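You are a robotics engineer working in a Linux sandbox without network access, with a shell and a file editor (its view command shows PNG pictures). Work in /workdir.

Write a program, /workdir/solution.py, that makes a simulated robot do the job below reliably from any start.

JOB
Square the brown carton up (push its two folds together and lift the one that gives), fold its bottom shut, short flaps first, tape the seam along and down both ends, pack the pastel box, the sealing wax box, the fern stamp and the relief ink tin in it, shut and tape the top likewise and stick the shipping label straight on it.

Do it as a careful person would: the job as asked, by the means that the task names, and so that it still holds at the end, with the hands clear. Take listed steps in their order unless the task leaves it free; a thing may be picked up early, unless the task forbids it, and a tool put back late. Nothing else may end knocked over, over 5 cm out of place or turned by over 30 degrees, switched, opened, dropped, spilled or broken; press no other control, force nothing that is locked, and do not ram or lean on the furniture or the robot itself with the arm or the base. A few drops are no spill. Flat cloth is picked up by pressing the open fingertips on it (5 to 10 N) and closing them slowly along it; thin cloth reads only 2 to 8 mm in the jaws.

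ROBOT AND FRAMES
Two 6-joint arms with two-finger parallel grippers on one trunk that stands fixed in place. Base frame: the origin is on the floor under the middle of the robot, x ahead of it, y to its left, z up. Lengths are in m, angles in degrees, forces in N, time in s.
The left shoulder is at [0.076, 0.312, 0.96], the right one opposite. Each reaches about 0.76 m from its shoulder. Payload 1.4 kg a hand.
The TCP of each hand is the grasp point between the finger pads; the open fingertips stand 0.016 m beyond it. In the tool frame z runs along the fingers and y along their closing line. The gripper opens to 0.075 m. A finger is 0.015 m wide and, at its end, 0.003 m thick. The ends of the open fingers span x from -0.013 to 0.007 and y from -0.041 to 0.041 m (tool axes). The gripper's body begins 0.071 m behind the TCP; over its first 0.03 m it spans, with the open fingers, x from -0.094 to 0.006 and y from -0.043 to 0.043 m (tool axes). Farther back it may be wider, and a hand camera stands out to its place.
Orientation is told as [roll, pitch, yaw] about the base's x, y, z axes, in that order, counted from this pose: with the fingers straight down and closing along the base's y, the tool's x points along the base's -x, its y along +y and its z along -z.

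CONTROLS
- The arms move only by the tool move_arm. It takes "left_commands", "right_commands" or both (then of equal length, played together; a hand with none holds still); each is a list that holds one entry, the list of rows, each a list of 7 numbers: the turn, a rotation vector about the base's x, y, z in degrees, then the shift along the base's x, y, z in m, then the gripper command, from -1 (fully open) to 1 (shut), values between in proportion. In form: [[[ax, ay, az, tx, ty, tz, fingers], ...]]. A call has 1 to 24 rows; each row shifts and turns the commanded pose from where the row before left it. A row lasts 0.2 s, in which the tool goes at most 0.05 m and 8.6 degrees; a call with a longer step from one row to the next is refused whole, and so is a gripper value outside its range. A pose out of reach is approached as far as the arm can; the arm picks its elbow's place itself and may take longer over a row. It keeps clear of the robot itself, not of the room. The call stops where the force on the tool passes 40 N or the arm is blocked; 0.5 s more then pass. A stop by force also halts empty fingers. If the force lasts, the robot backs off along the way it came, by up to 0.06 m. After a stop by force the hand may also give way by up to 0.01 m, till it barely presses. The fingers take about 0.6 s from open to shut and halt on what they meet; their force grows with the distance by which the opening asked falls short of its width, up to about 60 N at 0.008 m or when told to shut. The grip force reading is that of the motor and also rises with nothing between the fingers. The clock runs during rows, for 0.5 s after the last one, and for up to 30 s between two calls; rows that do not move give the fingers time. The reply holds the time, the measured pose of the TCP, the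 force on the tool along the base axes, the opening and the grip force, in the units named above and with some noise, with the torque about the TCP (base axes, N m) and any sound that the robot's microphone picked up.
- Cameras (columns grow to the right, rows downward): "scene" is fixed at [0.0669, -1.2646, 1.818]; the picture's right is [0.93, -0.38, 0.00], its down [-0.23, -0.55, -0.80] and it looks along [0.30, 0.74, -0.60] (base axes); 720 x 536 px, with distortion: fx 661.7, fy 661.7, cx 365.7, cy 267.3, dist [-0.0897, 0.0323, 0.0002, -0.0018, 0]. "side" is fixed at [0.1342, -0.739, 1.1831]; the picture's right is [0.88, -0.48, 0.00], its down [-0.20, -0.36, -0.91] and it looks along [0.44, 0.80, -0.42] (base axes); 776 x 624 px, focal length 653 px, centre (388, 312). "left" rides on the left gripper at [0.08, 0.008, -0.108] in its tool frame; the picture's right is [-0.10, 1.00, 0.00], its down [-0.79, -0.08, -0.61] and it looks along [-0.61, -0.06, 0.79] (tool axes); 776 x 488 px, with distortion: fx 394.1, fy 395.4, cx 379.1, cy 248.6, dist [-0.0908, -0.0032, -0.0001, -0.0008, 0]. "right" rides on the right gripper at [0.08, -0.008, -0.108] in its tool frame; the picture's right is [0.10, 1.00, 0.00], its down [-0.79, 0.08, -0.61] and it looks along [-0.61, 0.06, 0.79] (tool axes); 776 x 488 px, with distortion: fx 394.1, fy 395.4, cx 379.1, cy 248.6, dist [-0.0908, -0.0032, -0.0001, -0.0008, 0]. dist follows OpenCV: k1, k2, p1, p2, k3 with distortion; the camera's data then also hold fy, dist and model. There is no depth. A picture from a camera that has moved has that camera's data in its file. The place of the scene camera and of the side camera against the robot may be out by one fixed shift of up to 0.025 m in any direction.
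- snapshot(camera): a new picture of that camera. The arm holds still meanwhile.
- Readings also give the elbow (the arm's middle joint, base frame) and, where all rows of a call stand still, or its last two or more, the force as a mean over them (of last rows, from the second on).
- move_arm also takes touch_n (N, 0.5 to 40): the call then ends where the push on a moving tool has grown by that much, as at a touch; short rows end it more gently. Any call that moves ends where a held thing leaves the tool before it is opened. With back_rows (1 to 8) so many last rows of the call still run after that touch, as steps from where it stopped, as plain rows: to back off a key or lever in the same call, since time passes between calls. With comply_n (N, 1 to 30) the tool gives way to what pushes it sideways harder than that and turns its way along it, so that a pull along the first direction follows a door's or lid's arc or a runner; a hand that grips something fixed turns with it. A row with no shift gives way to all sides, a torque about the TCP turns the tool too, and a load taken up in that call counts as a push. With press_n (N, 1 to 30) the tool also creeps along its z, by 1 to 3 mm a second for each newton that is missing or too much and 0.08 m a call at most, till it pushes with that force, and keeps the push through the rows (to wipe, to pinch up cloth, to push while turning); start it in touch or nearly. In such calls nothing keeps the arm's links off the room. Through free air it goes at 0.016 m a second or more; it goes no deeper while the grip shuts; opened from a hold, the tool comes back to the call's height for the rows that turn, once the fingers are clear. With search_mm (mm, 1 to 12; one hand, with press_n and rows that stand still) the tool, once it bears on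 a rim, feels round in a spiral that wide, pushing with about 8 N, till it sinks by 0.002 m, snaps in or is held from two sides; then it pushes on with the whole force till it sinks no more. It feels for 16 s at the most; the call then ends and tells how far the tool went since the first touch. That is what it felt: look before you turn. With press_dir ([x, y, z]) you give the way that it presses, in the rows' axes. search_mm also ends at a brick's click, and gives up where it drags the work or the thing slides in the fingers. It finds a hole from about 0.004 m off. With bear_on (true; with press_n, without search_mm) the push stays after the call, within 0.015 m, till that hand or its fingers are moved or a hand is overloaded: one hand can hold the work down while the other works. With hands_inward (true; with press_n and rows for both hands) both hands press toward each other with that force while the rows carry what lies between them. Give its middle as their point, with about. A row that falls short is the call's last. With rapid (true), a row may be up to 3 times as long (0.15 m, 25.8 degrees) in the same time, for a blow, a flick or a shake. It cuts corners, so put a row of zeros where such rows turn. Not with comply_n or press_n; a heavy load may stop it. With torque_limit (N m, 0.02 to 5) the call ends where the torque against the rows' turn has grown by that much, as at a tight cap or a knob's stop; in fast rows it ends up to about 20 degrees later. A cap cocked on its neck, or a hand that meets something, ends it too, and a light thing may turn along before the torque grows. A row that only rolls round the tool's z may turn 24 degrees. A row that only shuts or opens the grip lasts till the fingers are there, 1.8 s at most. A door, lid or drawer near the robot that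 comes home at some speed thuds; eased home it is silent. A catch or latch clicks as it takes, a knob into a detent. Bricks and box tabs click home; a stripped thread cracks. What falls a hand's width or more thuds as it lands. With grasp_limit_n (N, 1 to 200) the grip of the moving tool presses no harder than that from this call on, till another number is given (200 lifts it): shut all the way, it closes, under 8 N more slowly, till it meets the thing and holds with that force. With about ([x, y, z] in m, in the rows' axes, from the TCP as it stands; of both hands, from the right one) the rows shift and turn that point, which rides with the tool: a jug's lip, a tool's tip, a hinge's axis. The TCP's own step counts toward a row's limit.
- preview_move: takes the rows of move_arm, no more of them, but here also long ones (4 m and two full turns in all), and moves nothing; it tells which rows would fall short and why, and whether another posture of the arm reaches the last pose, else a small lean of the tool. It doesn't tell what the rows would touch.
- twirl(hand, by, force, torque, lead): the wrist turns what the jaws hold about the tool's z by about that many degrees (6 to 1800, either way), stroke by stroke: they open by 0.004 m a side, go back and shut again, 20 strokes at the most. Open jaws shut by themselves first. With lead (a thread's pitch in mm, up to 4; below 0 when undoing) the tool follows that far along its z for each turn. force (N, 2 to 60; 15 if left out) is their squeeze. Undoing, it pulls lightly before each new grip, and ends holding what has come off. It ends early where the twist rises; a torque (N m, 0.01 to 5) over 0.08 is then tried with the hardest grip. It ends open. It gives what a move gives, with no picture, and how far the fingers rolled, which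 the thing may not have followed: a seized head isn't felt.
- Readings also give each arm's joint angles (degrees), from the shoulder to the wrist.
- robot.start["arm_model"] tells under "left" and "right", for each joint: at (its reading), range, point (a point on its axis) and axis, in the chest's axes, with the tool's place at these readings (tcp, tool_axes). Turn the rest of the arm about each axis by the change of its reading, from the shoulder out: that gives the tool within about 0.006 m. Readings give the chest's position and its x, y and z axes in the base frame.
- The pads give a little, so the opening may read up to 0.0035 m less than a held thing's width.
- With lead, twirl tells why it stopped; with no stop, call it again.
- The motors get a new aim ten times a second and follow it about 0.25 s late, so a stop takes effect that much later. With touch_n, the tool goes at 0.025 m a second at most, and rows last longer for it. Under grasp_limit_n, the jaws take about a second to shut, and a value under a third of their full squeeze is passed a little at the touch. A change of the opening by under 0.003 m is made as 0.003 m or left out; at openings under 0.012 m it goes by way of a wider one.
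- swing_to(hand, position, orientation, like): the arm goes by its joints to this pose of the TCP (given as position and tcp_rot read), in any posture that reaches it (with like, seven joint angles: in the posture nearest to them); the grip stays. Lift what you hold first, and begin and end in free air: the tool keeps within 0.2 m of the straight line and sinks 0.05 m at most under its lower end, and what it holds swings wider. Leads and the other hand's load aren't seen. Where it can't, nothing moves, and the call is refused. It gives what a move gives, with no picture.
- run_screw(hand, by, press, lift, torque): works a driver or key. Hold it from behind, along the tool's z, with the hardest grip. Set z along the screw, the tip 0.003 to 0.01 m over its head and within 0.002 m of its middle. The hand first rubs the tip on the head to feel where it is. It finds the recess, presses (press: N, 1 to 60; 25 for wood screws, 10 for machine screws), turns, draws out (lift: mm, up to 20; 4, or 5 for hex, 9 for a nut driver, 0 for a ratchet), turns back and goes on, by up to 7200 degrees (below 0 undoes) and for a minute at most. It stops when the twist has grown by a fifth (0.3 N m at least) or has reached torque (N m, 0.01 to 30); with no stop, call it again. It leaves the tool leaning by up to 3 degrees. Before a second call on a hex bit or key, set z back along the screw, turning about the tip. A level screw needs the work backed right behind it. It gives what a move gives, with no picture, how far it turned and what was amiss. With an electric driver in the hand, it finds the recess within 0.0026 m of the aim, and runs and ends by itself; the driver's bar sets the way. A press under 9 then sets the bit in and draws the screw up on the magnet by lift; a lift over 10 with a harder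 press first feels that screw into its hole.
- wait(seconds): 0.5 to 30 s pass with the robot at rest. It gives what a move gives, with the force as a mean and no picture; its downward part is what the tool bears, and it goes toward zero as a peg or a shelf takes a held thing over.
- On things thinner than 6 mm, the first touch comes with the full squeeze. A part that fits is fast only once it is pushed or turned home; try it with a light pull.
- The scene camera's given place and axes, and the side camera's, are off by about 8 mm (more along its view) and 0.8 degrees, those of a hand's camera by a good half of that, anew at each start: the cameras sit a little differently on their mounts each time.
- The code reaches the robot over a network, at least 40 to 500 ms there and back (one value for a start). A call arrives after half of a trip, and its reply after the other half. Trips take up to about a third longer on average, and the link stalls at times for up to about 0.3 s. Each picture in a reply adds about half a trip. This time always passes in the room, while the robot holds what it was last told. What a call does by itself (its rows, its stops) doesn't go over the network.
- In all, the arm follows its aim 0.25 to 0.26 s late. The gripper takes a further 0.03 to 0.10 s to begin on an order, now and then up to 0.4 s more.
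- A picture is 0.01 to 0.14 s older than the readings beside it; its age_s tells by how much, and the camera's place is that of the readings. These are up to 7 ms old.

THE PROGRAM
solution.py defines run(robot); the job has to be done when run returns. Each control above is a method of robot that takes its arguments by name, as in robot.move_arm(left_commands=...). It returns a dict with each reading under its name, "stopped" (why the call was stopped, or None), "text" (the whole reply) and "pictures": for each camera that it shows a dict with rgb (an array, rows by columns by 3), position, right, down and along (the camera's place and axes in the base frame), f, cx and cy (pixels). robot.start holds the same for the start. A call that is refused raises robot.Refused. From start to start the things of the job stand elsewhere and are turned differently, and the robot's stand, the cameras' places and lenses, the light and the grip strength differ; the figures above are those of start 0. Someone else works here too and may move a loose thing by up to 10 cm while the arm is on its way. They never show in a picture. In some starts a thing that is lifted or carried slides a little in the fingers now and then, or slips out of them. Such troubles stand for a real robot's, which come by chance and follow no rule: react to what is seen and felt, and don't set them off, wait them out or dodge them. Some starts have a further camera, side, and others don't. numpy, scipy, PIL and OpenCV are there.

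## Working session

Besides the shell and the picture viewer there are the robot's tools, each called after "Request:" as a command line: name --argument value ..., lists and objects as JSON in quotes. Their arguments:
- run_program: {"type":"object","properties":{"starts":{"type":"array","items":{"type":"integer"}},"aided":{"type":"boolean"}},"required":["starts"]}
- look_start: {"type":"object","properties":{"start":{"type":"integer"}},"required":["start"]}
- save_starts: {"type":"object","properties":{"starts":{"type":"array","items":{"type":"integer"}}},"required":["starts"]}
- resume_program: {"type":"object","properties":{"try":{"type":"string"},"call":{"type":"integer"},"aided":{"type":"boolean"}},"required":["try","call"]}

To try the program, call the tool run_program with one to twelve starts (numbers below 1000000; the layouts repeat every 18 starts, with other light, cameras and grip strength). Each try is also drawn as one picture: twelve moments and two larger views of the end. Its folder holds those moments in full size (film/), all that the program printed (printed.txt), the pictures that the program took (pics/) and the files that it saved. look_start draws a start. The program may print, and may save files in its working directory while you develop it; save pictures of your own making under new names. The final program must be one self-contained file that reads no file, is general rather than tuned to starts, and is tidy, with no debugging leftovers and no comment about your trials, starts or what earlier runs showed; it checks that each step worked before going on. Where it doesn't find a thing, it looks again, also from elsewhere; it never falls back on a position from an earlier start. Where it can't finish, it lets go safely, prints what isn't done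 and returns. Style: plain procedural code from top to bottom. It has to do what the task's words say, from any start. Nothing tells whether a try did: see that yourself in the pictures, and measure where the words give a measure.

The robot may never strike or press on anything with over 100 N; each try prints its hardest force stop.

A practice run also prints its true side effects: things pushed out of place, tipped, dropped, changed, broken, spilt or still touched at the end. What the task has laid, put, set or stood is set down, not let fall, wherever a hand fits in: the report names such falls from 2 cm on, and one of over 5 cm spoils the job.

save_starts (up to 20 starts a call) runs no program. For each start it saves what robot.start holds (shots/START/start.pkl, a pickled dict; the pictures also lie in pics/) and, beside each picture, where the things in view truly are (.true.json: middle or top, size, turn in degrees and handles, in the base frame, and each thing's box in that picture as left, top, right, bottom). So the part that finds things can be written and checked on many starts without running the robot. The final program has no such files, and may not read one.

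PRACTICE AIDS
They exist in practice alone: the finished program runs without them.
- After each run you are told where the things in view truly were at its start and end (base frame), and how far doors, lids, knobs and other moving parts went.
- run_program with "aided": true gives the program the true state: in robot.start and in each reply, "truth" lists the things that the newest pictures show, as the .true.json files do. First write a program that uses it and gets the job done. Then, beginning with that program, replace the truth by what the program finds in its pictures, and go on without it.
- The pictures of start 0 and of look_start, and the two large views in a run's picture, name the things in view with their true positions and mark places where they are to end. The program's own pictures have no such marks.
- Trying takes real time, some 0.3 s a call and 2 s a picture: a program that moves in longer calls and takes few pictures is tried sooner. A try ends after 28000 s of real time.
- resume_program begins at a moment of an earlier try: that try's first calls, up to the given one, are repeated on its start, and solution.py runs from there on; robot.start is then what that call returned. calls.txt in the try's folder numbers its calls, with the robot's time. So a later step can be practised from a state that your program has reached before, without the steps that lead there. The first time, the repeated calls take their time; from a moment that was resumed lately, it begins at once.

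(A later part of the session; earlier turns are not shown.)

```bash
cd /workdir; cat p/3_finding.py
```

```text
# ---------------------------------------------------------------- finding things

def find_table(pictures):
    """The blue table: a spot on its front edge, with x across it."""
    P = grid(np.array([0.4, -0.1, 0]), (0.55, 0.8), 0.004)
    blue = cv2.morphologyEx(is_blue(mosaic(pictures, P)).astype(np.uint8), cv2.MORPH_OPEN, np.ones((6, 6)))
    P = P[blue > 0]
    if len(P) < 2000:
        raise Trouble("the table is not in sight")
    yaws = np.arange(-60, 60, 0.5)
    fronts = np.percentile(P @ about(Z, yaws)[:, :, 0].T, 0.4, 0) - 0.002
    spots = beside(vector(0, 0, yaws), fronts, (apply(about(Z, -yaws), P.mean(0)))[:, 1])
    inner, outer = (mosaic(pictures, at(spots[:, None], vector(x, np.arange(-0.5, 0.5, 0.01), 0))) for x in (0.012, -0.012))
    edge = is_blue(inner) & (outer[..., 0] > outer[..., 2] - 0.1)
    return spots[np.convolve(edge.sum(1), np.hanning(7), "same").argmax()]


def find_board(pictures):
    """A spot at the foot of the board that stands behind the carton."""
    P = grid(beside(g.table, 0.41, -0.03), (0.09, 0.12), 0.002)
    colour = mosaic([picture for picture in pictures if picture["hand"]], P)
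    white = ((colour.min(-1) > 4.85) & (np.ptp(colour, axis=-1) < 0.25)).mean(1)
    foot = np.convolve(white, np.r_[np.ones(5), -np.ones(5)], "valid").argmax() + 5
    return beside(g.table, within(g.table, P[foot, 0])[0], 0)


def find_flat_carton(pictures):
    """Finds the flat carton as a card-coloured oblong on the table."""
    best = (0,)
    for turn in np.arange(-45, 46, 3):
        P = grid(beside(g.table, 0.2, 0, turn), (0.42, 0.56), 0.005, 0.01)
        colour = mosaic(pictures, P)
        card = like(colour, BROWN) * (within(g.table, P)[..., 0] > -0.01) - 0.3 - is_blue(colour)
        card = (card * (norm(colour - UNSEEN) > 0.001)).astype(np.float32)
        score = 2 * cv2.boxFilter(card, -1, (70, 49), normalize=False)
        score -= cv2.boxFilter(card, -1, (76, 55), normalize=False)
        i, j = np.unravel_index(score[28:-28, 38:-38].argmax(), (len(P) - 56, P.shape[1] - 76))
        best = max(best, (score[i + 28, j + 38], *P[i + 28, j + 38, :2], g.table[2] + turn))
    if best[0] < 700:
        raise Trouble("the flat carton is not in sight")
    return np.array(best[1:])


def find_mount(pictures):
    """How a hand's camera sits, from the fingertips in its pictures: mean error and a factor of its spread."""
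    picture, spread = pictures[0], np.repeat([0.003, 0.4], 3)
    steady = np.percentile([norm(np.hypot(*np.gradient(p["log"], axis=(0, 1)))) for p in pictures], 35, 0)
    steady = cv2.GaussianBlur(np.sqrt(steady).astype(np.float32), (0, 0), 0.8)
    corners = np.array([(0.005, 0.0085, -0.007), (0.005, 0.0024, 0.0155), (0.003, 0, 0.017), (-0.009, 0, 0.016)])
    rim = np.vstack([np.linspace(a, b, 12) for a, b in zip(corners, corners[1:])]) + picture["width"] / 2 * Y
    shifts = options(*[np.arange(-30, 30.1, 0.5)] * 2).T
    tips, found = rim[18] * [[1, 1, 1], [1, -1, 1]], []
    for side in (1, -1):
        uv = pixel(picture, rim * [1, side, 1], picture["told"])
        found.append(uv[18] + shifts[sample(steady, uv + shifts[:, None]).sum(1).argmax()])

    def cost(x):
        pose = picture["told"][0] + (x * spread)[:3], rot((x * spread)[3:]) @ picture["told"][1]
        return np.r_[(pixel(picture, tips, pose) - found).ravel() / 1.5, x]

    best = least_squares(cost, np.zeros(6))
    if best.cost > 12:
        return np.zeros(6), np.diag(spread)
    return best.x * spread, spread[:, None] * np.linalg.cholesky(np.linalg.inv(best.jac.T @ best.jac))


def calibrate(pictures):
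    """Finds the errors of both arms and of all cameras from pictures of the flat carton."""
    spot, arms = g.carton["spot"], dict(g.arm)
    mounts = {hand: find_mount([picture for picture in pictures if picture["hand"] == hand]) for hand in SIDE}
    insides = [like(picture["log"], BROWN) for picture in pictures]
    turns = rot(options(np.arange(-9, 9.1, 0.7), np.arange(-9, 9.1, 0.7), (-6, -3, 0, 3, 6)).T)
    for picture, inside in zip(pictures, insides):
        eye, R = picture["pose"]
        P, N, _ = outline(carton_solids(), eye, 0.012)
        trials = R @ turns @ R.T
        best = agreement(picture, inside, eye + (P - eye) @ trials, N @ trials, 0.008).argmax()
        picture["pose"] = eye, trials[best] @ R

    def model(x):
        for hand, (offset, shift, give, mount) in zip(SIDE, (np.split(part, (6, 9, 12)) for part in np.split(x[:36], 2))):
            arm = {"offset": offset * [1, 1, 1, 3, 3, 3], "give": arms[hand]["give"] + 0.04 * give,
                   "mount": mounts[hand][0] + mounts[hand][1] @ mount}
            rest = np.array([0, 20, 90, 70, 90, 0.0])
            drift = forward(hand, rest + joint_error(arm, rest))[0] - forward(hand, rest)[0]
            g.arm[hand] = {**arm, "shift": 0.005 * shift - drift}
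        g.scene_error = x[36:42] * np.repeat([0.012, 0.6], 3)
        g.carton["spot"] = spot + x[42:] * [0.04, 0.04, 4]
        for picture in pictures:
            picture["pose"] = camera_pose(picture)
        return carton_solids()

    _, in_sight, on_edge = fit(pictures, insides, carton_solids(), model, 45, (14, 9, 5, 3))
    for hand in SIDE:
        g.want[hand] = (*pose_of(hand, g.q[hand]), ZERO)
    return in_sight, on_edge


def top_cues(name, colour):
    """For the top of a thing: a measure in which it stands out from all around it, and its own mark."""
    red, green, blue = np.moveaxis(colour, -1, 0)
    if name == "relief ink tin":
        return 1.5 * blue - 0.75 * red, (blue - red - 0.5) / 0.6 * (blue > 4.8)
    if name == "hub":
        return red - 1.5 * green + 0.5 * blue, redness(colour) / 4
    marks = {"pastel box": (np.minimum(red, blue) - green - 0.08) / 0.25,
             "sealing wax box": (np.minimum(red - green, 2 * (red - green) - green + blue) - 0.25) / 0.3,
             "fern stamp": np.minimum(green - blue - 0.15, 0.16 - red + green) / 0.12,
             "label": np.minimum(red, blue) - 4.95}
    return red, marks[name]


def find_top(name, pictures, spot, half):
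    """The spot of a thing that lies within half of another spot, found by its top; None if it is not there."""
    length, width, height = {**GOODS, "label": LABEL, "hub": (0.076, 0.076, 0.056)}[name]
    turns = np.arange(0, 180, 10.0) if length > width else [0]
    for cell in (0.003, 0.001):
        rim = round((np.hypot(length, width) / 2 + 0.01) / cell)
        P = grid(spot, np.array(half) + rim * cell, cell, height)
        measure, mark = top_cues(name, mosaic(pictures, P))
        found = []
        for turn in turns:
            u, v, _ = np.moveaxis(grid(np.array([0, 0, -turn]), [rim * cell] * 2, cell), -1, 0)
            sides = np.array([u - length / 2, -u - length / 2, v - width / 2, -v - width / 2])
            out = sides.max(0) if length > width else np.hypot(u, v) - width / 2
            inner = np.clip(0.5 - out / cell, 0, 1)
            band = (np.abs(out) < 0.008) * (sides >= sides.max(0))
            steps = np.array([cv2.filter2D(measure, -1, b * inner / (b * inner).sum() - b * (1 - inner) / (b * (1 - inner)).sum())
                              for b in band])
            score = np.minimum(steps, 0.9).mean(0) + np.minimum(steps.min(0), 0.5)
            score *= np.minimum(cv2.filter2D(np.clip(mark, 0, 1).astype(np.float32), -1, inner / inner.sum()) / 0.08, 1)
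            score = (score * (within(g.board, P)[..., 0] < 0.06))[rim:-rim, rim:-rim]
            found.append((score.max(), *P[rim:-rim, rim:-rim].reshape(-1, 3)[score.argmax(), :2], spot[2] + turn))
        score, *spot = max(found)
        spot, half, turns = np.array(spot), (0.006, 0.006), np.arange(-9, 9.1, 1.5) if length > width else [0]
    D.score = score
    return spot if score > 0.3 else None


def red_parts(p, R):
    """The handle and the hub of the gun as solids, for its pose."""
    solids = [(p + R @ [0.065, 0, 0], R, np.array([0.065, 0.011, 0.017]))]
    for turn in range(0, 180, 20):
        solids.append((p + R @ (HUB + 0.026 * Z), R @ about(Z, turn), np.array([0.0375, 0.0066, 0.001])))
    return solids


def gun_pose(spot):
    return place(spot, (GUN_HEIGHT * Z, np.eye(3)))[:2]


def find_gun(pictures, spot, half):
    """The spot of the gun, if its hub lies within half of another spot: under the end of its handle."""
    hub = find_top("hub", pictures, spot, half)
    if hub is None:
        return None
    spots = vector(hub[0], hub[1], spot[2] + np.arange(-70, 71, 2))[:, None]
    handle = mosaic(pictures, at(spots, np.linspace((0.01, 0, 0.04), (0.12, 0, 0.04), 12) - HUB))
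    roller = mosaic(pictures, at(spots, ROLLER - HUB + options((-0.005, 0.005), (-0.005, 0.005), [0.056]).T))
    score = redness(handle).mean(1) + np.clip(4.4 - roller.max(-1), 0, 0.5).mean(1)
    hub = spots[np.convolve(score, np.hanning(7), "same").argmax(), 0]

    def spot_of(x):
        return beside(hub + x * [0.004, 0.004, 3], *-HUB[:2])

    x, _, _ = fit(pictures, [redness(picture["log"]) for picture in pictures], red_parts(*gun_pose(spot_of(ZERO))),
                  lambda x: red_parts(*gun_pose(spot_of(x))), 3, (9, 4))
    return spot_of(x)


def fit_carton(pictures, reach):
    """Seeks the carton within reach of where it is thought to be; returns its state if that fits the pictures."""
    carton, insides = dict(g.carton), [like(picture["log"], BROWN) for picture in pictures]
    steps = np.linspace(-1, 1, 25)
    moves = options(reach * steps, reach * steps, 250 * reach * steps[::3]).T
    spots, score = carton["spot"] + moves, -0.5 * norm(moves * [1, 1, 0.002]) / reach
    for picture, inside in zip(pictures, insides):
        P, N, _ = outline(carton_solids(), picture["pose"][0], 0.014)
        score = score + agreement(picture, inside, at(spots[:, None], within(carton["spot"], P)),
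                                  N @ about(Z, -moves[:, 2]), 0.005 + reach / 25)
    carton["spot"] = spots[score.argmax()]
    flat = carton["square"] < 10

    def state(x):
        return {**carton, "spot": carton["spot"] + x[:3] * [0.01, 0.01, 5],
                "square": carton["square"] + x[3] * (0.3 if flat else 2 if carton["foot"] else 7),
                "flaps": carton["flaps"] + x[4:] * (0.3 if flat else 7)}

    x, in_sight, on_edge = fit(pictures, insides, carton_solids(**carton), lambda x: carton_solids(**state(x)), 8,
                               (16, 9, 4))
    D.fit = in_sight, on_edge
    return state(x) if on_edge.sum() > max(50, 0.6 * in_sight.sum()) else None


def locate_carton(*hands):
    """Looks at the carton, with the given hands from good postures, and from others if that does not do."""
    pictures = [picture for hand in hands for picture in look(hand, carton_points())]
    pictures += [shoot(camera) for camera in ("left", "right", "scene") if camera not in hands]
    carton = fit_carton(pictures, 0.04) or fit_carton(pictures, 0.12)
    if carton is None and not hands:
        raise Trouble("the carton is not where it was")
    if carton is None:
        pictures = [picture for hand in hands for picture in look(hand, carton_points(), 2, 0.4, 0.6)]
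        park(*hands)
        carton = fit_carton(pictures + [shoot("scene")], 0.14)
    if carton is None:
        raise Trouble("the carton is not in sight")
    moved, g.carton = carton["spot"] - g.carton["spot"], carton
    return norm(moved * [1, 1, 0.002])


def seek(finder, hand, spot, reach):
    """Finds a thing near a spot: from where a hand is, else from other postures."""
    found = finder([shoot(hand)], spot, (0.04, 0.04))
    for count, half in ((2, reach), (4, 2 * reach)):
        if found is None:
            pictures = look(hand, grid(spot, (half, half), half / 3).reshape(-1, 3), count, 0.28, 0.6)
            found = finder(pictures + [shoot("scene")], spot, (half, half))
    if found is None:
        raise Trouble("a thing is not in sight")
    return found


def survey():
    """Calibrates arms and cameras on the flat carton, and finds all the things."""
    pictures = [develop(g.robot.start["pictures"]["scene"], "scene")]
    park("left", "right")
    pictures.append(shoot("scene"))
    g.table = find_table(pictures)
    spot = find_flat_carton(pictures)
    g.carton = {"spot": spot, "lying": True, "square": 2, "foot": 0, "flaps": np.zeros(4)}
    g.table = beside(g.table, 0, within(g.table, origin(spot))[1])
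    g.board = beside(g.table, 0.38, 0)
    zones = {"left": (beside(g.table, 0.22, 0.26), (0.22, 0.26)), "right": (beside(g.table, 0.24, -0.28), (0.2, 0.16))}
    for hand, count in (("right", 2), ("left", 4)):
        pictures += look(hand, carton_points(), 6, 0.33, 0.56)
        pictures += look(hand, grid(*zones[hand], 0.04).reshape(-1, 3), count, 0.33, 0.6)
        park(hand)
    pictures.append(shoot("scene"))
    calibrate(pictures[1:])
    g.table = find_table(pictures[1:])
    g.table = beside(g.table, 0, within(g.table, origin(g.carton["spot"]))[1])
    g.board = find_board(pictures)

    def first(finder, hand, turn=0):
        spot, half = zones[hand]
        found = finder(pictures[1:], spot + turn * Z, np.add(half, 0.06))
        return seek(finder, hand, spot + turn * Z, 0.16) if found is None else found

    g.gun = g.home = first(find_gun, "right", 10)
    g.goods = {name: first(partial(find_top, name), "left") for name in GOODS}
    g.feeder = first(partial(find_top, "label"), "left")
    g.feeder[2] = g.table[2] + wrap(g.feeder[2] - g.table[2], 180)
```

```bash
cd /workdir; cat p/4_goods.py; cat p/9_dev.py; cat x/c2.py; cat dev/mk
```

```text
# ---------------------------------------------------------------- handling the goods

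def best(choices, score, what, least=0):
    """The row of choices with the best score."""
    if score.max() < least:
        raise Trouble("no way within reach to " + what)
    return choices[score.argmax()]


def grip_pose(name, spot, turn, lean, tilt, packing=False):
    """The hand on one of the goods: at its middle, or for packing high up and near one end."""
    length, _, height = GOODS[name]
    back = (length / 2 - 0.017) * (packing and name != "relief ink tin")
    tips = height - 0.012 if packing else max(height - 0.017, 0.005)
    R = leaning(0, lean) @ about(X, tilt)
    p = vector(-back, 0, tips + 0.016 * cosd(lean) + 0.007 * sind(lean) + 0.02 * np.abs(sind(tilt)))
    return place(spot + vector(0, 0, turn), (p, R))


def grips(hand, name, spot, packing=False):
    """Ways to grip one of the goods, as rows (turn, lean, tilt), and their scores for a spot or each of a stack."""
    tin = name == "relief ink tin"
    turns = range(0, 360, 15) if tin else np.add.outer((0, 180), [0] if packing else (-16, -8, 0, 8, 16)).ravel()
    if packing:
        turn, lean, tilt = options(turns, (0, 4) if tin else (8, 12) if name == "fern stamp" else (17, 20, 23), [0])
    else:
        turn, lean, tilt = options(np.r_[turns, (90, 270) * (name == "fern stamp")], range(0, 49, 6), range(-18, 19, 6))
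    pose = grip_pose(name, spot[..., None, :], turn, lean, tilt, packing)
    score = rate([{hand: pose}, {hand: raised(pose, 0.04)}], surroundings([name]), TABLE_TOP, jaws_for(name))
    doubt = 0.1 * np.abs(tilt) + 0.02 * lean + 0.1 * np.abs(wrap(turn, 90)) * (not tin)
    return np.c_[turn, lean, tilt], np.where(score > 0, np.maximum(np.minimum(score, 5) - doubt + 3, 0.1), score)


def jaws_for(name):
    return min(GOODS[name][1] + 0.028, 0.075)


def holds(hand, low, high):
    if not low < opening(hand) < high:
        raise Trouble("the hand does not hold what it should")


def pick(hand, name, packing=False):
    """Lifts one of the goods a little; returns the grip."""
    for _ in range(4):
        spot = g.goods[name]
        grip = best(*grips(hand, name, spot, packing), "grip the " + name)
        travel(**{hand: hover(hand, grip_pose(name, spot, *grip, packing), 0.085)}, jaws={hand: jaws_for(name)})
        watch = g.want[hand]
        found = seek(partial(find_top, name), hand, spot, 0.13)
        found[2] = spot[2] + wrap(found[2] - spot[2], 180) * (name != "relief ink tin")
        g.goods[name] = found
        if norm((found - spot) * [1, 1, 0.001]) < 0.015 and g.want[hand] is watch:
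            break
    pose = grip_pose(name, g.goods[name], *grip, packing)
    go(**{hand: raised(pose, 0.03)}, step=0.025)
    settle(hand, within=0.003)
    go(**{hand: pose}, step=0.012)
    go(jaws={hand: 0}, grasp_limit_n=18)
    go(**{hand: raised(pose, 0.035)}, step=0.015)
    holds(hand, GOODS[name][1] - 0.005, GOODS[name][0] + 0.003)
    return grip


def hover(hand, pose, height):
    """A pose over another one, leaning as little as reach demands."""
    out = np.cross(unit((pose[0] - shoulder(hand)) * [1, 1, 0]), Z)
    p, R = raised(pose, height)
    R = about(out, np.arange(0, 40, 3.0)) @ R
    return p, R[np.argmax(np.minimum(ease(hand, (p, R)), 5))]


def let_go(hand, width):
    go(jaws={hand: min(width + 0.014, 0.075)}, rows=3, grasp_limit_n=200)


def free_spots(hand, name, spots):
    """Scores of spots as places to set one of the goods down."""
    corners = at(spots[:, None], options((-0.5, 0, 0.5), (-0.5, 0.5), [0.3]).T * GOODS[name])
    gap = distance(corners, surroundings([name]) + carton_solids()).min(1)
    return np.minimum(400 * (gap - 0.025), 400 * (within(g.table, corners)[..., 0].min(1) - 0.015))


def shift(hand, name):
    """Sets one of the goods down where the left hand can take it: if it is the left hand, out of the way."""
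    other = OTHER[hand]
    if g.want[other][0][1] * SIDE[other] < 0.28:
        park(other)
    turn, lean, tilt = pick(hand, name)
    x, y, yaw = options(np.arange(0.24, 0.62, 0.025), np.arange(0.21, 0.56, 0.03) if hand == "left" else np.arange(-0.2, 0.1, 0.025),
                        (-30, -15, 0, 15, 30))
    spots = vector(x, y, yaw + azimuth(vector(x, y, 0) - shoulder(hand)))
    score = free_spots(hand, name, spots)
    spots, score = spots[score > 0], score[score > 0]
    leans = np.array([[lean]])
    pose = grip_pose(name, spots, 0, lean, tilt)
    score = np.minimum(score, rate([{hand: pose}, {hand: raised(pose, 0.035)}], surroundings([name]), TABLE_TOP, 0.075))
    spots, score = spots[np.argsort(-score)[:150]], np.sort(score)[::-1][:150]
    score = np.minimum(score, grips("left", name, spots, hand == "left")[1].max(1))
    aside = np.abs(wrap(spots[:, 2] - azimuth(origin(spots) - shoulder(hand))))
    spot = best(spots, np.where(score > 0, np.minimum(score, 6) + 6 - 12 * np.abs(spots[:, 1] - 0.3) - 0.02 * aside, -1), "set the " + name + " down")
    pose = grip_pose(name, spot, 0, lean, tilt)
    carry(hand, name, raised(pose, 0.035))
    go(**{hand: raised(pose, -0.001)}, step=0.012)
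    let_go(hand, opening(hand))
    g.goods[name] = spot + (90 * Z if turn % 180 == 90 and name == "fern stamp" else 0)
    go(**{hand: raised(pose, 0.045)}, step=0.025)


def carry(hand, name, pose):
    """Takes one of the goods, which is in the hand, through free air."""
    length, width, height = GOODS[name]
    g.goods.pop(name)
    g.carried[hand] = np.array([(x, 0, 0.012, width / 2) for x in (-length / 3, length / 3)])
    try:
        travel(**{hand: pose})
    finally:
        g.carried[hand] = np.zeros((0, 4))
        g.goods[name] = np.r_[point_of(hand)[:2], 0]


def is_ready(name):
    return g.goods[name][1] > 0.2 and grips("left", name, g.goods[name], True)[1].max() > 1


def clear_goods():
    """Moves the goods out of the carton's way, to where the left hand can take them for packing."""
    for _ in range(12):
        waiting = [name for name in GOODS if not is_ready(name)]
        if not waiting:
            return
        ways = [(min(grips(hand, name, g.goods[name])[1].max(), 1.5 + 4 * (hand == "left")), g.goods[name][1], hand, name)
                for name in waiting for hand in SIDE]
        attempt(shift, *max(ways)[2:])
    raise Trouble("the goods are in the way")

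# ================================================================ development harness
import pickle, os, copy, glob, time, traceback
np.set_printoptions(precision=3, suppress=True, linewidth=200)
D = SimpleNamespace(f=None, seen={}, step=0, skip=0, shots=0, quiet=False, first={})
def log(*a): print(*a, file=D.f, flush=True)
def ints(v): return ','.join(str(int(round(x))) for x in v)
def state(): return copy.deepcopy({k: v for k, v in g.__dict__.items() if k not in ('robot', 'reply')})
def T(name): return D.seen.get(name)
def note(r):
    for t in r.get('truth', []) or []: D.seen[t['name']] = t; D.first.setdefault(t['name'], t)
    extra = [l[:170] for l in r['text'].split('\n') if l and not l.startswith(('t:', 'left_', 'right_', 'chest', 'left joints allow', 'right joints allow', 'stops so far', 'picture', 'truth'))]
    if extra and r.get('t', 0) > 0: log('   TEXT', extra)
class Proxy:
    def __init__(o, r): o.r = r; o.start = r.start; o.Refused = r.Refused
    def __getattr__(o, name):
        def call(**k):
            r = getattr(o.r, name)(**k); note(r)
            if name == 'snapshot':
                raw = dict(r['pictures'][k['camera']]); raw['rgb'] = cv2.imencode('.png', raw['rgb'])[1]
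                pickle.dump((k['camera'], raw, {a: b for a, b in {**g.reply, **r}.items() if a not in ('pictures', 'text')}, state(), dict(D.seen)), open(f'shot{D.shots:03d}.pkl', 'wb')); log('   shot', D.shots, k['camera']); D.shots += 1
            if name == 'swing_to': log('   SWING', k['hand'])
            return r
        return call
def brief(h):
    p, R = measured(h); c, C, F = g.want[h]; w = opening(h)
    return f"{h[0].upper()} {ints(p*1000)} e{ints((p-c)*1000)}/{norm(rotvec(R@C.T)):.0f} F{ints(force(h))} m{slack(g.q[h]):.0f}" + (f' w{w*1000:.1f}' if 0 < w < 0.07 else '')
def true_carton():
    tr = [t for t in g.reply.get('truth', []) or [] if t['name'].startswith('brown carton') and 'centre' in t]
    w = [t['now'] if 'back' not in t['name'] else 180 - t['now'] for t in tr if t['name'].endswith('wall')]
    if len(tr) < 3: return None
    th = D.th = np.mean(w) if w else getattr(D, 'th', 90); e = np.array([cosd(th), 0, sind(th)]); m = np.array([-sind(th), 0, cosd(th)]); L = []; M = []; fl = {}
    W = {'front': (0*X, -Z), 'right': (0.105*X+0.07*e, -m), 'back': (0.14*e, Z), 'left': (-0.105*X+0.07*e, m)}
    for t in tr:
        k = t['name'].split()[2:] or ['front', 'wall']; c, o = W[k[0]]; c = c + 0.00175*o
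        if k[1] == 'wall':
            L.append(c); M.append(t['centre'])
            if 'axis' in t: L.append(c-0.1*Y); M.append(np.array(t['centre'])+0.1*np.array(t['axis']))
        else:
            s = Y if k[1] == 'top' else -Y; p = c+s*(0.0507 if k[0] in ('front', 'back') else 0.0467); fl[k[0][0]+k[1][0]] = t['now']
            L += [p, p+0.0356*(s*cosd(t['now'])-o*sind(t['now']))]; M += [t['pivot'], t['centre']]
    L = np.array(L); M = np.array(M); R = Rotation.align_vectors(M-M.mean(0), L-L.mean(0))[0].as_matrix()
    return M.mean(0)-R@L.mean(0)+R@(0.07*e), R, th, fl
def truth_line():
    t = true_carton()
    if t is None: return ''
    c, R, th, fl = t; up = max(abs(R[2, 1]), abs(R[2, 2]))
    return f" | c{ints(c*1000)} psi{wrap(azimuth(R[:,0])+90):.0f} th{th:.0f} " + (f'tilt{np.degrees(np.arccos(min(1,up))):.0f} ' if up < 0.9985 else '') + ' '.join(f'{k}{a:.0f}' for k, a in sorted(fl.items()) if min(abs(a), abs(a-90)) > 2.5)
_go = go
def go(left=None, right=None, **k):
    try: _go(left, right, **k)
    finally:
        hands = [h for h, t in (('left', left), ('right', right)) if t is not None or h in (k.get('jaws') or {})]
        line = truth_line(); log(f"t{g.reply['t']:.1f}", *map(brief, hands), line if line != getattr(D, 'line', '') else ''); D.line = line
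_route = route
def route(*a):
    r = _route(*a)
    if r[0] > 0.004: log(f'   lack {a[0]} {r[0]*1000:.0f}')
    return r
_begin = begin
def begin(robot):
    D.f = open('log.txt', 'w'); D.no = int(os.getcwd().split('start')[-1].split('_')[0]); D.t0 = time.time(); note(robot.start); _begin(Proxy(robot))
    if robot.start['t'] > 0:
        for f in sorted(glob.glob(f'/workdir/runs/*_start{D.no}/mark*.pkl'), reverse=True):
            t, pos, step, st, seen, first = pickle.load(open(f, 'rb'))
            if abs(t-robot.start['t']) < 0.35 and all(np.abs(np.array(pos[h])-robot.start[h+'_position']).max() < 0.002 for h in SIDE):
                g.__dict__.update(st); D.skip = step; D.seen = {**seen, **D.seen}; D.first = first; log('resumed', f); break
        else: log('NO MATCH'); raise SystemExit
def steps(*names):
    for name in names:
        def wrapped(*a, _f=globals()[name], _n=name, **k):
            if D.quiet: return _f(*a, **k)
            D.step += 1
            if D.step < D.skip: return
            if D.step > getattr(D, 'last', 999): raise SystemExit
            pickle.dump((g.reply['t'], {h: g.reply[h+'_position'] for h in SIDE}, D.step, state(), D.seen, D.first), open(f'mark{D.step:02d}.pkl', 'wb'))
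            log(f"== {D.step} {_n} {' '.join(x for x in a if isinstance(x, str))} t={g.reply['t']:.1f} real={time.time()-D.t0:.0f}"); D.quiet = True
            try: return _f(*a, **k)
            except Exception: log('FAIL', traceback.format_exc(limit=-4)); raise
            finally: D.quiet = False
        globals()[name] = wrapped
def drag(goal,F):
    spot=g.carton['spot']; P={'left':np.array([-0.08,0.12,0.008]),'right':np.array([0.06,-0.11,0.008])}; S=spot+np.linspace(0,1,5)[:,None]*(goal-spot); pose={}
    for h in SIDE:
        head,lean=options(range(-90,91,10),range(15,46,5))
        f=lambda s,head,lean,up=0,F=0,h=h: place(s,with_point(P[h]+up*Z,leaning(head,lean),(0.006,0,0.016),-F*Z))
        sc=rate([{h:f(s,head,lean)} for s in S[::2]],surroundings()[2:],surroundings()[:1])-0.05*abs(lean-25)-0.02*abs(head+spot[2]-azimuth(at(spot,P[h])-shoulder(h))); i=sc.argmax(); log(h,sc[i],head[i],lean[i])
        pose[h]=lambda s,up=0,F=0,f=f,a=head[i],b=lean[i]: f(s,a,b,up,F)
    travel(**{h:pose[h](spot,0.09) for h in SIDE},jaws=dict.fromkeys(SIDE,0.03)); go(**{h:pose[h](spot,0.015) for h in SIDE}); settle(*SIDE)
    go(**{h:pose[h](spot,0,F) for h in SIDE},rows=5)
    for s in S[1:]:
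        go(**{h:(*pose[h](s)[:2],-F*Z+0.4*F*unit(pose[h](goal)[0]-pose[h](spot)[0])) for h in SIDE},step=0.008,rows=3)
    go(**{h:pose[h](goal,0,0) for h in SIDE},rows=3); go(**{h:pose[h](goal,0.09) for h in SIDE}); g.carton['spot']=goal; log('goal',goal,'true',true_carton()[0]+[0,0,0])
def run(robot):
    begin(robot); park('left','right'); pics=[shoot('scene')]; g.table=find_table(pics); g.carton=flat_carton(find_flat_carton(pics[0]))
    g.table=np.r_[at(g.table,within(g.table,origin(g.carton['spot']))*Y)[:2],g.table[2]]; g.board=np.r_[at(g.table,(0.39,0,0))[:2],g.table[2]]
    for h in SIDE:
        pics+=look(h,carton_points(),7,0.33,0.56)
        look(h,grid(np.r_[at(g.table,(0.2,0.28*SIDE[h],0))[:2],g.table[2]],(0.18,0.2 if h=='left' else 0.08),0.04).reshape(-1,3),3 if h=='left' else 2,0.33,0.6); park(h)
    pics.append(shoot('scene')); log(*calibrate(pics)); log(g.arm,g.carton); pickle.dump((g.arm,g.scene_error,g.carton,g.cast,g.table),open('cal.pkl','wb')); log('real',time.time()-D.t0)
    s=g.carton['spot']; drag(s+[0,0.05,0],6); drag(s+[0,0.05,-15],6)
#!/bin/bash
# dev/mk [extra file]: dev build; dev/mk final: final build
cd /workdir
if [ "$1" = final ]; then cat p/[1-8]_*.py > solution.py; else cat p/[1-8]_*.py p/9_dev.py ${1:+x/$1.py} > solution.py; fi
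python3 -m py_compile solution.py
```

```bash
cd /workdir; sed -n 1,31p dev/m2.py; echo ------; tail -22 dev/m6.py; echo -----; cat dev/m7.py
```

```text
def arc(B,u,th,r=0.14): return B+r*cosd(th)*u+(0.0035+r*sind(th))*Z
def square():
    A,B,u,v=carton()
    RR=axes(-Z*cosd(30)-u*sind(30)+0.1*v,y=-u)
    RL=axes(-Z*cosd(20)+v*sind(20)+0.15*u,y=v)
    E=A+0.105*u-0.121*v
    pl=tip(E-0.015*v,RL); pr=tip(B+0.16*u-0.09*v,RR)
    go(left=[(pl+0.14*Z,RL),(pl+0.025*Z,RL)],right=[(pr+0.14*Z,RR),(pr+0.025*Z,RR)],grip={'left':1,'right':1})
    go(left=(pl-0.002*Z,RL),right=(pr-0.003*Z,RR),step=0.006)
    dl=meas('left')[0][2]-pl[2]; dr=meas('right')[0][2]-pr[2]; pl=pl+dl*Z; log(dl,dr)
    go(left=(pl+0.006*Z,RL),right=(pr+(dr+0.02)*Z,RR)); settle('left')
    for d in (0.006,0.012,0.018,0.025):
        go(left=(pl+0.006*Z+d*v,RL),step=0.003); settle('left')
    go(left=(pl-0.002*Z+0.027*v,RL),step=0.002); angles(); log('height',meas('left')[0][2]-pl[2])
    pl=meas('left')[0]
    go(left=(pl-0.006*Z,RL,-10*Z),n=5)
    A,B,u,v=carton(); B=B-0.104*v+dr*Z
    go(right=(tip(B+0.15*u+0.002*Z,RR),RR),step=0.006); settle('right')
    go(right=(tip(B+0.13*u+0.001*Z,RR),RR),step=0.004)
    go(right=(tip(B+0.13*u+0.001*Z,RR),RR,-3*u),n=4)
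    E=pl+0.016*RL[:,2]; R1=RL; R2=RR
    def C(th):
        R=rv(-u*np.clip(th-60,0,40)*0.4)@R2; return tip(arc(B,u,th,0.135)-np.interp(th,(120,150),(0.008,-0.002))*Z,R),R
    for ths in ((6,),(14,24),(40,60,80),(95,110,125)):
        RL=rv(u*min(16,ths[0]*0.7))@R1; pl=tip(E,RL)
        go(right=[(*C(th),-(3 if th<30 else 1)*u) for th in ths],left=[(pl-0.006*Z,RL,-10*Z)]*len(ths),step=0.008); angles()
    go(left=[(pl+0.005*Z-0.005*v,RL),(pl+0.04*Z-0.07*v-0.05*u,RL)],step=0.02); angles()
    for th in (140,152):
        go(right=(*C(th),-2*Z),step=0.008); angles()
    go(right=[C(th) for th in (135,120,105,90,75)],step=0.015); angles()
    go(right=(g.want['right'][0]+0.04*Z,g.want['right'][1]),step=0.02); angles()
------
def flapstand(c1,psi1,dry=None,foot=0.122):
    c,R,th=box() if dry is None else dry; u=unit(R[:,0]*[1,1,0]); psi0=np.degrees(np.arctan2(u[0],-u[1]))
    def at(k,lift=0,back=0):
        u=rv(Z*(psi0+(psi1-psi0)*min(1,1.5*k)))@-Y; R=rv(-u*90*k)@np.c_[u,np.cross(Z,u),Z]
        m=c+(c1-c)*k; m[2]=0.72+foot*sind(90*k)+0.0735*cosd(90*k)+lift
        slack=s0*max(0,1-k*4)-s1*max(0,k*4-3); Rt=rv(-X*slack)@axes(Y*cosd(a)+X*sind(a),y=Z)
        return m+R@(np.array([0.07*cosd(th)+x,-0.122+0.016,0.0718])-back*(Y+0.7*X)),R@Rt
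    C=[]
    for a,x,s0,s1 in itertools.product((30,40,50,55),(-0.085,-0.06,-0.03,0),(0,6,12,18),(0,6,12)):
        C.append((min(10,*[margin(ik('left',*p)) for p in (at(0,0,0.055),at(0),at(0.5,0.012),at(0.75,0.012),at(1,0.012),at(1,0,0.05))])-0.2*(s0+s1)-abs(a-40)*0.02+10*x,a,x,s0,s1))
    if dry: return max(C)
    log(max(C)); _,a,x,s0,s1=max(C)
    travel(right=(np.array([0.34,-0.34,0.98]),rpy([0,-20,0])),grip={'right':1})
    travel(left=at(0,0,0.055),grip={'left':-0.3}); settle('left',tol=0.003)
    go(left=at(0),step=0.015); angles()
    go(grip={'left':1},n=4); angles()
    if g.r['left_grip_width']<0.0003: log('empty?')
    for ks in ((0.1,0.2,0.33),(0.5,0.66),(0.8,0.9,1)):
        go(left=[at(k,0.012) for k in ks],step=0.025,turn=6); angles()
    go(left=at(1,-0.002),step=0.005); angles()
    go(grip={'left':-0.3},n=4); angles()
    go(left=at(1,0,0.05)); angles()
-----
def swing(hinge,out,pose,width,goal,rad=0.057,ahead=11):
    """both hands push a flap each, with the shut fingertips or with the pad of the outer finger"""
    def normal(s,an): return out(s,an)*cosd(an)+Z*sind(an)
    def local(s,R,w,an): return np.array([np.clip(-0.03*normal(s,an)@R[:,0],-0.012,0.007),round(R[:,1]@out(s,0))*w/2,0.016])
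    def at(s,an,w,gap=0,up=0,F=0):
        r=Z*cosd(an)-out(s,an)*sind(an); n=normal(s,an); R=pose(s,an)
        gap+=0.02*max(0,R[:,2]@n)
        return hinge(s)+rad*r+(0.00175+gap)*n+up*Z-R@local(s,R,w[s],an),R,-F*n
    def jaws(w): return {h:1-w[s]/0.0375 for h,s in SIDE.items()}
    w=width(0)
    if g.m.get('dry'):
        for an in (0,30,60,90,120,150):
            if an<goal+10: print(an,[(round(margin(ik(h,*at(s,an,width(an),0,0.04*(an==0))[:2]))),ints(ik(h,*at(s,an,width(an))[:2]))) for h,s in SIDE.items()],round(1000*gap(*[body(h,*at(s,an,width(an))[:2]) for h,s in SIDE.items()])))
        raise Fail('dry')
    travel(**both(lambda s:at(s,0,w,0.015,0.04)),grip=jaws(w)); settle('left','right',tol=0.003)
    go(**both(lambda s:at(s,0,w,0.012)),step=0.01); settle('left','right',tol=0.003); angles()
    go(**both(lambda s:at(s,5,w,F=3)),step=0.006); angles()
    last={1:0,-1:0}
    for i in range(24):
        A={}; F={}
        for h,s in SIDE.items():
            p,R=meas(h); d=p+R@local(s,R,g.r[h+'_grip_width'],last[s])-hinge(s); o=out(s,30)
            A[s]=np.degrees(np.arctan2(-d@o,d[2]))+2; F[s]=np.clip(-force(h)@(o*cosd(A[s])+Z*sind(A[s])),2,11)
        log('      est',ints(A.values()),ints(F.values()))
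        if min(A.values())>goal-7 or (min(A.values())>125 and all(A[s]-last[s]<1.5 for s in A)): break
        step=ahead*(1 if min(A.values())<40 else 1.5)
        B={s:min(goal,A[s]+step,min(A.values())+step+8) for s in A}; w=width(min(A.values()))
        go(**both(lambda s:at(s,B[s],w,F=F[s]*np.interp(A[s]-last[s],(3,step),(1.1,0.85)))),step=0.008,n=2,grip=jaws(w)); angles(); last=A
        if abs(g.th-90)>25: raise Fail('sheared')
    else: raise Fail('flap stuck')
    return at,w
def shortfold():
    c,a,f,th=upright(); o,Rc,th=state(); e=unit(Rc@parts(th)['right'][1]*[1,1,0]); e*=np.sign(e@f); m=np.cross(Z,e)
    out=lambda s,an:s*unit(a+(m-a)*np.clip(1-an/40,0,1))
    def pose(s,an):
        mm=s*out(s,an); ee=np.cross(mm,Z); lean=np.interp(an,(20,90),(42,28))
        return rv(-s*Z*np.interp(an,(60,115),(0,50)))@rv(-s*ee*np.interp(an,(0,60,115),(8,16,4)))@axes(-Z*cosd(lean)+ee*sind(lean),y=mm)
    at,w=swing(lambda s:c+0.0467*Z+s*0.1068*a+0.012*e,out,pose,lambda an:dict.fromkeys((1,-1),np.interp(an,(45,65,95),(0.05,0.04,0))),152)
    g.r=g.robot.wait(seconds=15); angles()
    go(**both(lambda s:at(s,110,w,up=0.045)),step=0.02); angles()
    go(**both(lambda s:(at(s,110,w,up=0.11)[0]+s*0.02*a,leaning(-s*60,50,0)))); angles()
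def longfold():
    c,a,f,th=upright(); off=0.008
    def pose(s,an):
        if s<0: return leaning(azimuth(f),58,0)
        return rv(a*np.interp(an,(0,50,90),(8,20,12)))@leaning(azimuth(-a),52,0)
    at,w=swing(lambda s:c+0.0507*Z+s*0.0718*f+s*off*a,lambda s,an:s*f,pose,lambda an:{1:np.interp(an,(10,40,60),(0.045,0.032,0.02)),-1:np.interp(an,(40,70),(0.06,0.01))},84,0.059)
    g.r=g.robot.wait(seconds=8); angles()
    go(**{h:[(meas(h)[0]+up*Z+s*0.2*up*f,g.want[h][1]) for up in (0.01,0.07)] for h,s in SIDE.items()},step=0.015); angles()

def turn(c1,psi1):
    c,a,f,th=upright(); psi0=azimuth(f); o,R,th=state(); P=panels(o,R,th,g.fl); H=hull(0.03); C=[]
    def at(k,side,x,lean,back=0,lift=0):
        psi=psi0+(psi1-psi0)*k; m=c+(c1-c)*k; m[2]=c[2]; R=leaning(psi-90,lean,0)
        return m+rv(Z*psi)@[side*0.0718,x,0.106+lift]-back*unit(R[:,2]-Z),R
    for k in itertools.product((1,-1),(-0.03,0,0.03),(30,40,50)):
        p,R=at(0,*k); d=min(sdf(p+H@R.T,*b).min() for n,b in P.items() if n[0] in 'lr')
        C.append((min(15,*[margin(ik('left',*at(s,*k,b))) for s in (0,0.5,1) for b in (0,0.05)])+min(d,0.015)*2000-abs(k[1])*30,k))
    log(max(C)); k=max(C)[1]
    travel(left=at(0,*k,0.05),grip={'left':0}); settle('left',tol=0.003)
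    go(left=at(0,*k),step=0.015); go(grip={'left':1},n=4); angles()
    go(left=[at(s,*k,0,0.006) for s in (0,0.25,0.5,0.75,1)],step=0.02,turn=5); angles()
    go(left=at(1,*k),n=2); go(grip={'left':0},n=4); go(left=at(1,*k,0.06)); angles()
def shut():
    c,a,f,th=upright(); az=azimuth(-a)
    def L(an,F,up=0):
        w=np.interp(an,(45,70),(0.07,0.044)); return dict(left=press(c,a,0.04,0,az,48,-F*Z,(0.0718-w/2)/np.tan(np.radians(an))+up),grip={'left':1-w/0.0375})
    travel(**L(45,0,0.035)); settle('left',tol=0.003)
    for an,F in ((50,2),(62,5),(75,8),(90,10),(90,11)): go(**L(an,F),step=0.008,n=3); angles()
def gunlying():
    c=[t for t in g.r.get('truth',[]) if t['name']=='red tape gun']
    if not c and 'park' in g.m: return g.m['park']
    if not c:
        c=[dict(yaw=7,handles=[[0.496,-0.437,0.749]])]
    c=c[0]; gx=rv(Z*c['yaw'])@X; H=np.array(c['handles'][0]); log('gun',c['yaw'],H)
    return H-0.06*gx,np.c_[gx,np.cross(Z,gx),Z]
def takegun():
    go(right=([0.42,-0.43,0.88],rpy([0,-10,0])),grip={'right':-0.6},joint=True)
    o,M=gunlying(); grasp(o,M,65,1,0.09)
    M1=rv(Z*62); o1=o+M@HUB-M1@HUB-0.10*X+0.01*Y
    go(right=[held(o+0.02*Z,M),held(o1+0.02*Z,M1),held(o1,M1)],step=0.015,turn=5); release(); g.m['park']=(o1,M1)
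    o,M=gunlying(); grasp(o,M,80,-1,0.10); g.m['park']=(o,M)
    go(right=held(o+0.12*Z,M),step=0.02)

def togun():
    c,a,f,th=upright()
    go(right=gunpose(c-0.16*a+0.05*Z-0.04*f,a,56),joint=True,step=0.03,turn=6); rol()
    roll(c-0.135*a,a,52,step=0.015)
def tape():
    c,a,f,th=upright(); hold0=g.want['left']; k=azimuth(f)
    def on(x,z,phi,n=0*Z,N=0,**kw): roll(c+x*a+z*Z,a,phi,n,N,**kw)
    on(-0.119,0,52,a,2,step=0.004,left=(*hold0[:2],-11*Z-2*a))
    on(-0.119,0,52,a,4.5,n_=3,left=(*hold0[:2],-12*Z-4*a))
    on(-0.119,0.02,52,a,4.5); on(-0.119,0.036,52,a,4.5)
    on(-0.122,0.04,52,a,0,n_=3,left=hold0)
    on(-0.128,0.06,58); on(-0.116,0.075,64); on(-0.086,0.074,70)
    on(-0.084,0.064,70,-Z,2); on(-0.08,0.063,70,-Z,5)
    on(-0.03,0.063,70,-Z,5)
    az=azimuth(hold0[1][:,2])
    go(left=[press(c,a,0.04,0,az,48,up=0.005),press(c,a,0.05,0.01,az,52,up=0.03)]); angles()
    go(left=press(c,a,0.05,0.06,k-146,72,up=0.03),grip={'left':1}); angles()
    L=lambda F,up=0:press(c,a,0.045,0.053,k-146,72,F,up)
    go(left=L(0*Z,0.012)); settle('left',tol=0.003); go(left=L(-8*Z),n=4); angles()
    for x,phi in ((0.03,82),(0.082,98)): on(x,0.063,phi,-Z,5)
    on(0.085,0.065,100,-Z,0,n_=3)
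    on(0.095,0.074,115); on(0.116,0.072,132); snap('scene'); on(0.129,0.055,145); on(0.128,0.032,147); snap('side')
    on(0.119,0.028,147,-a,2,left=L(-10*Z+2*a)); on(0.119,0.025,147,-a,4.5,n_=3,left=L(-11*Z+4*a))
    on(0.119,0.002,147,-a,4.5)
    on(0.122,0.0,147,-a,0,n_=3,left=L(-9*Z))
    on(0.129,0.0,135); on(0.131,0.0,125); on(0.133,0.0,115); snap('side')
    on(0.15,0.0,115); on(0.15,0.09,115,step=0.015)
    go(left=L(0*Z,0.005),n=3); go(left=press(c,a,0.08,0.12,k-146,65,up=0.06)); on(0,0.13,80,step=0.03); snap('left')
def gundown():
    o,M=g.m['park']; g.m['bias']=np.zeros(3)
    c,a,f,th=upright(); go(right=gunpose(c-0.16*a-0.06*f+0.11*Z,a,72),step=0.03,turn=6)
    go(right=held(o+0.11*Z,M),joint=True,step=0.03,turn=6); go(right=held(o+0.02*Z,M),step=0.025); go(right=held(o-0.002*Z,M),step=0.006); release()
def tips(h,P,n,beta,pitch,rho,F=0,gap=0):
    """n: outward normal of the wall"""
    s=SIDE[h]; r=np.cross(s*n,Z)*cosd(pitch)-Z*sind(pitch); z=-n*cosd(beta)+r*sind(beta)
    R=axes(z,x=-n*sind(beta)-r*cosd(beta))@rv(s*rho*Z); m=-n@R
    return P+gap*n-R@[np.clip(m[0]*0.03,-0.012,0.007),0.003*np.clip(m[1]*4,-1,1),0.016],R,-F*n
```

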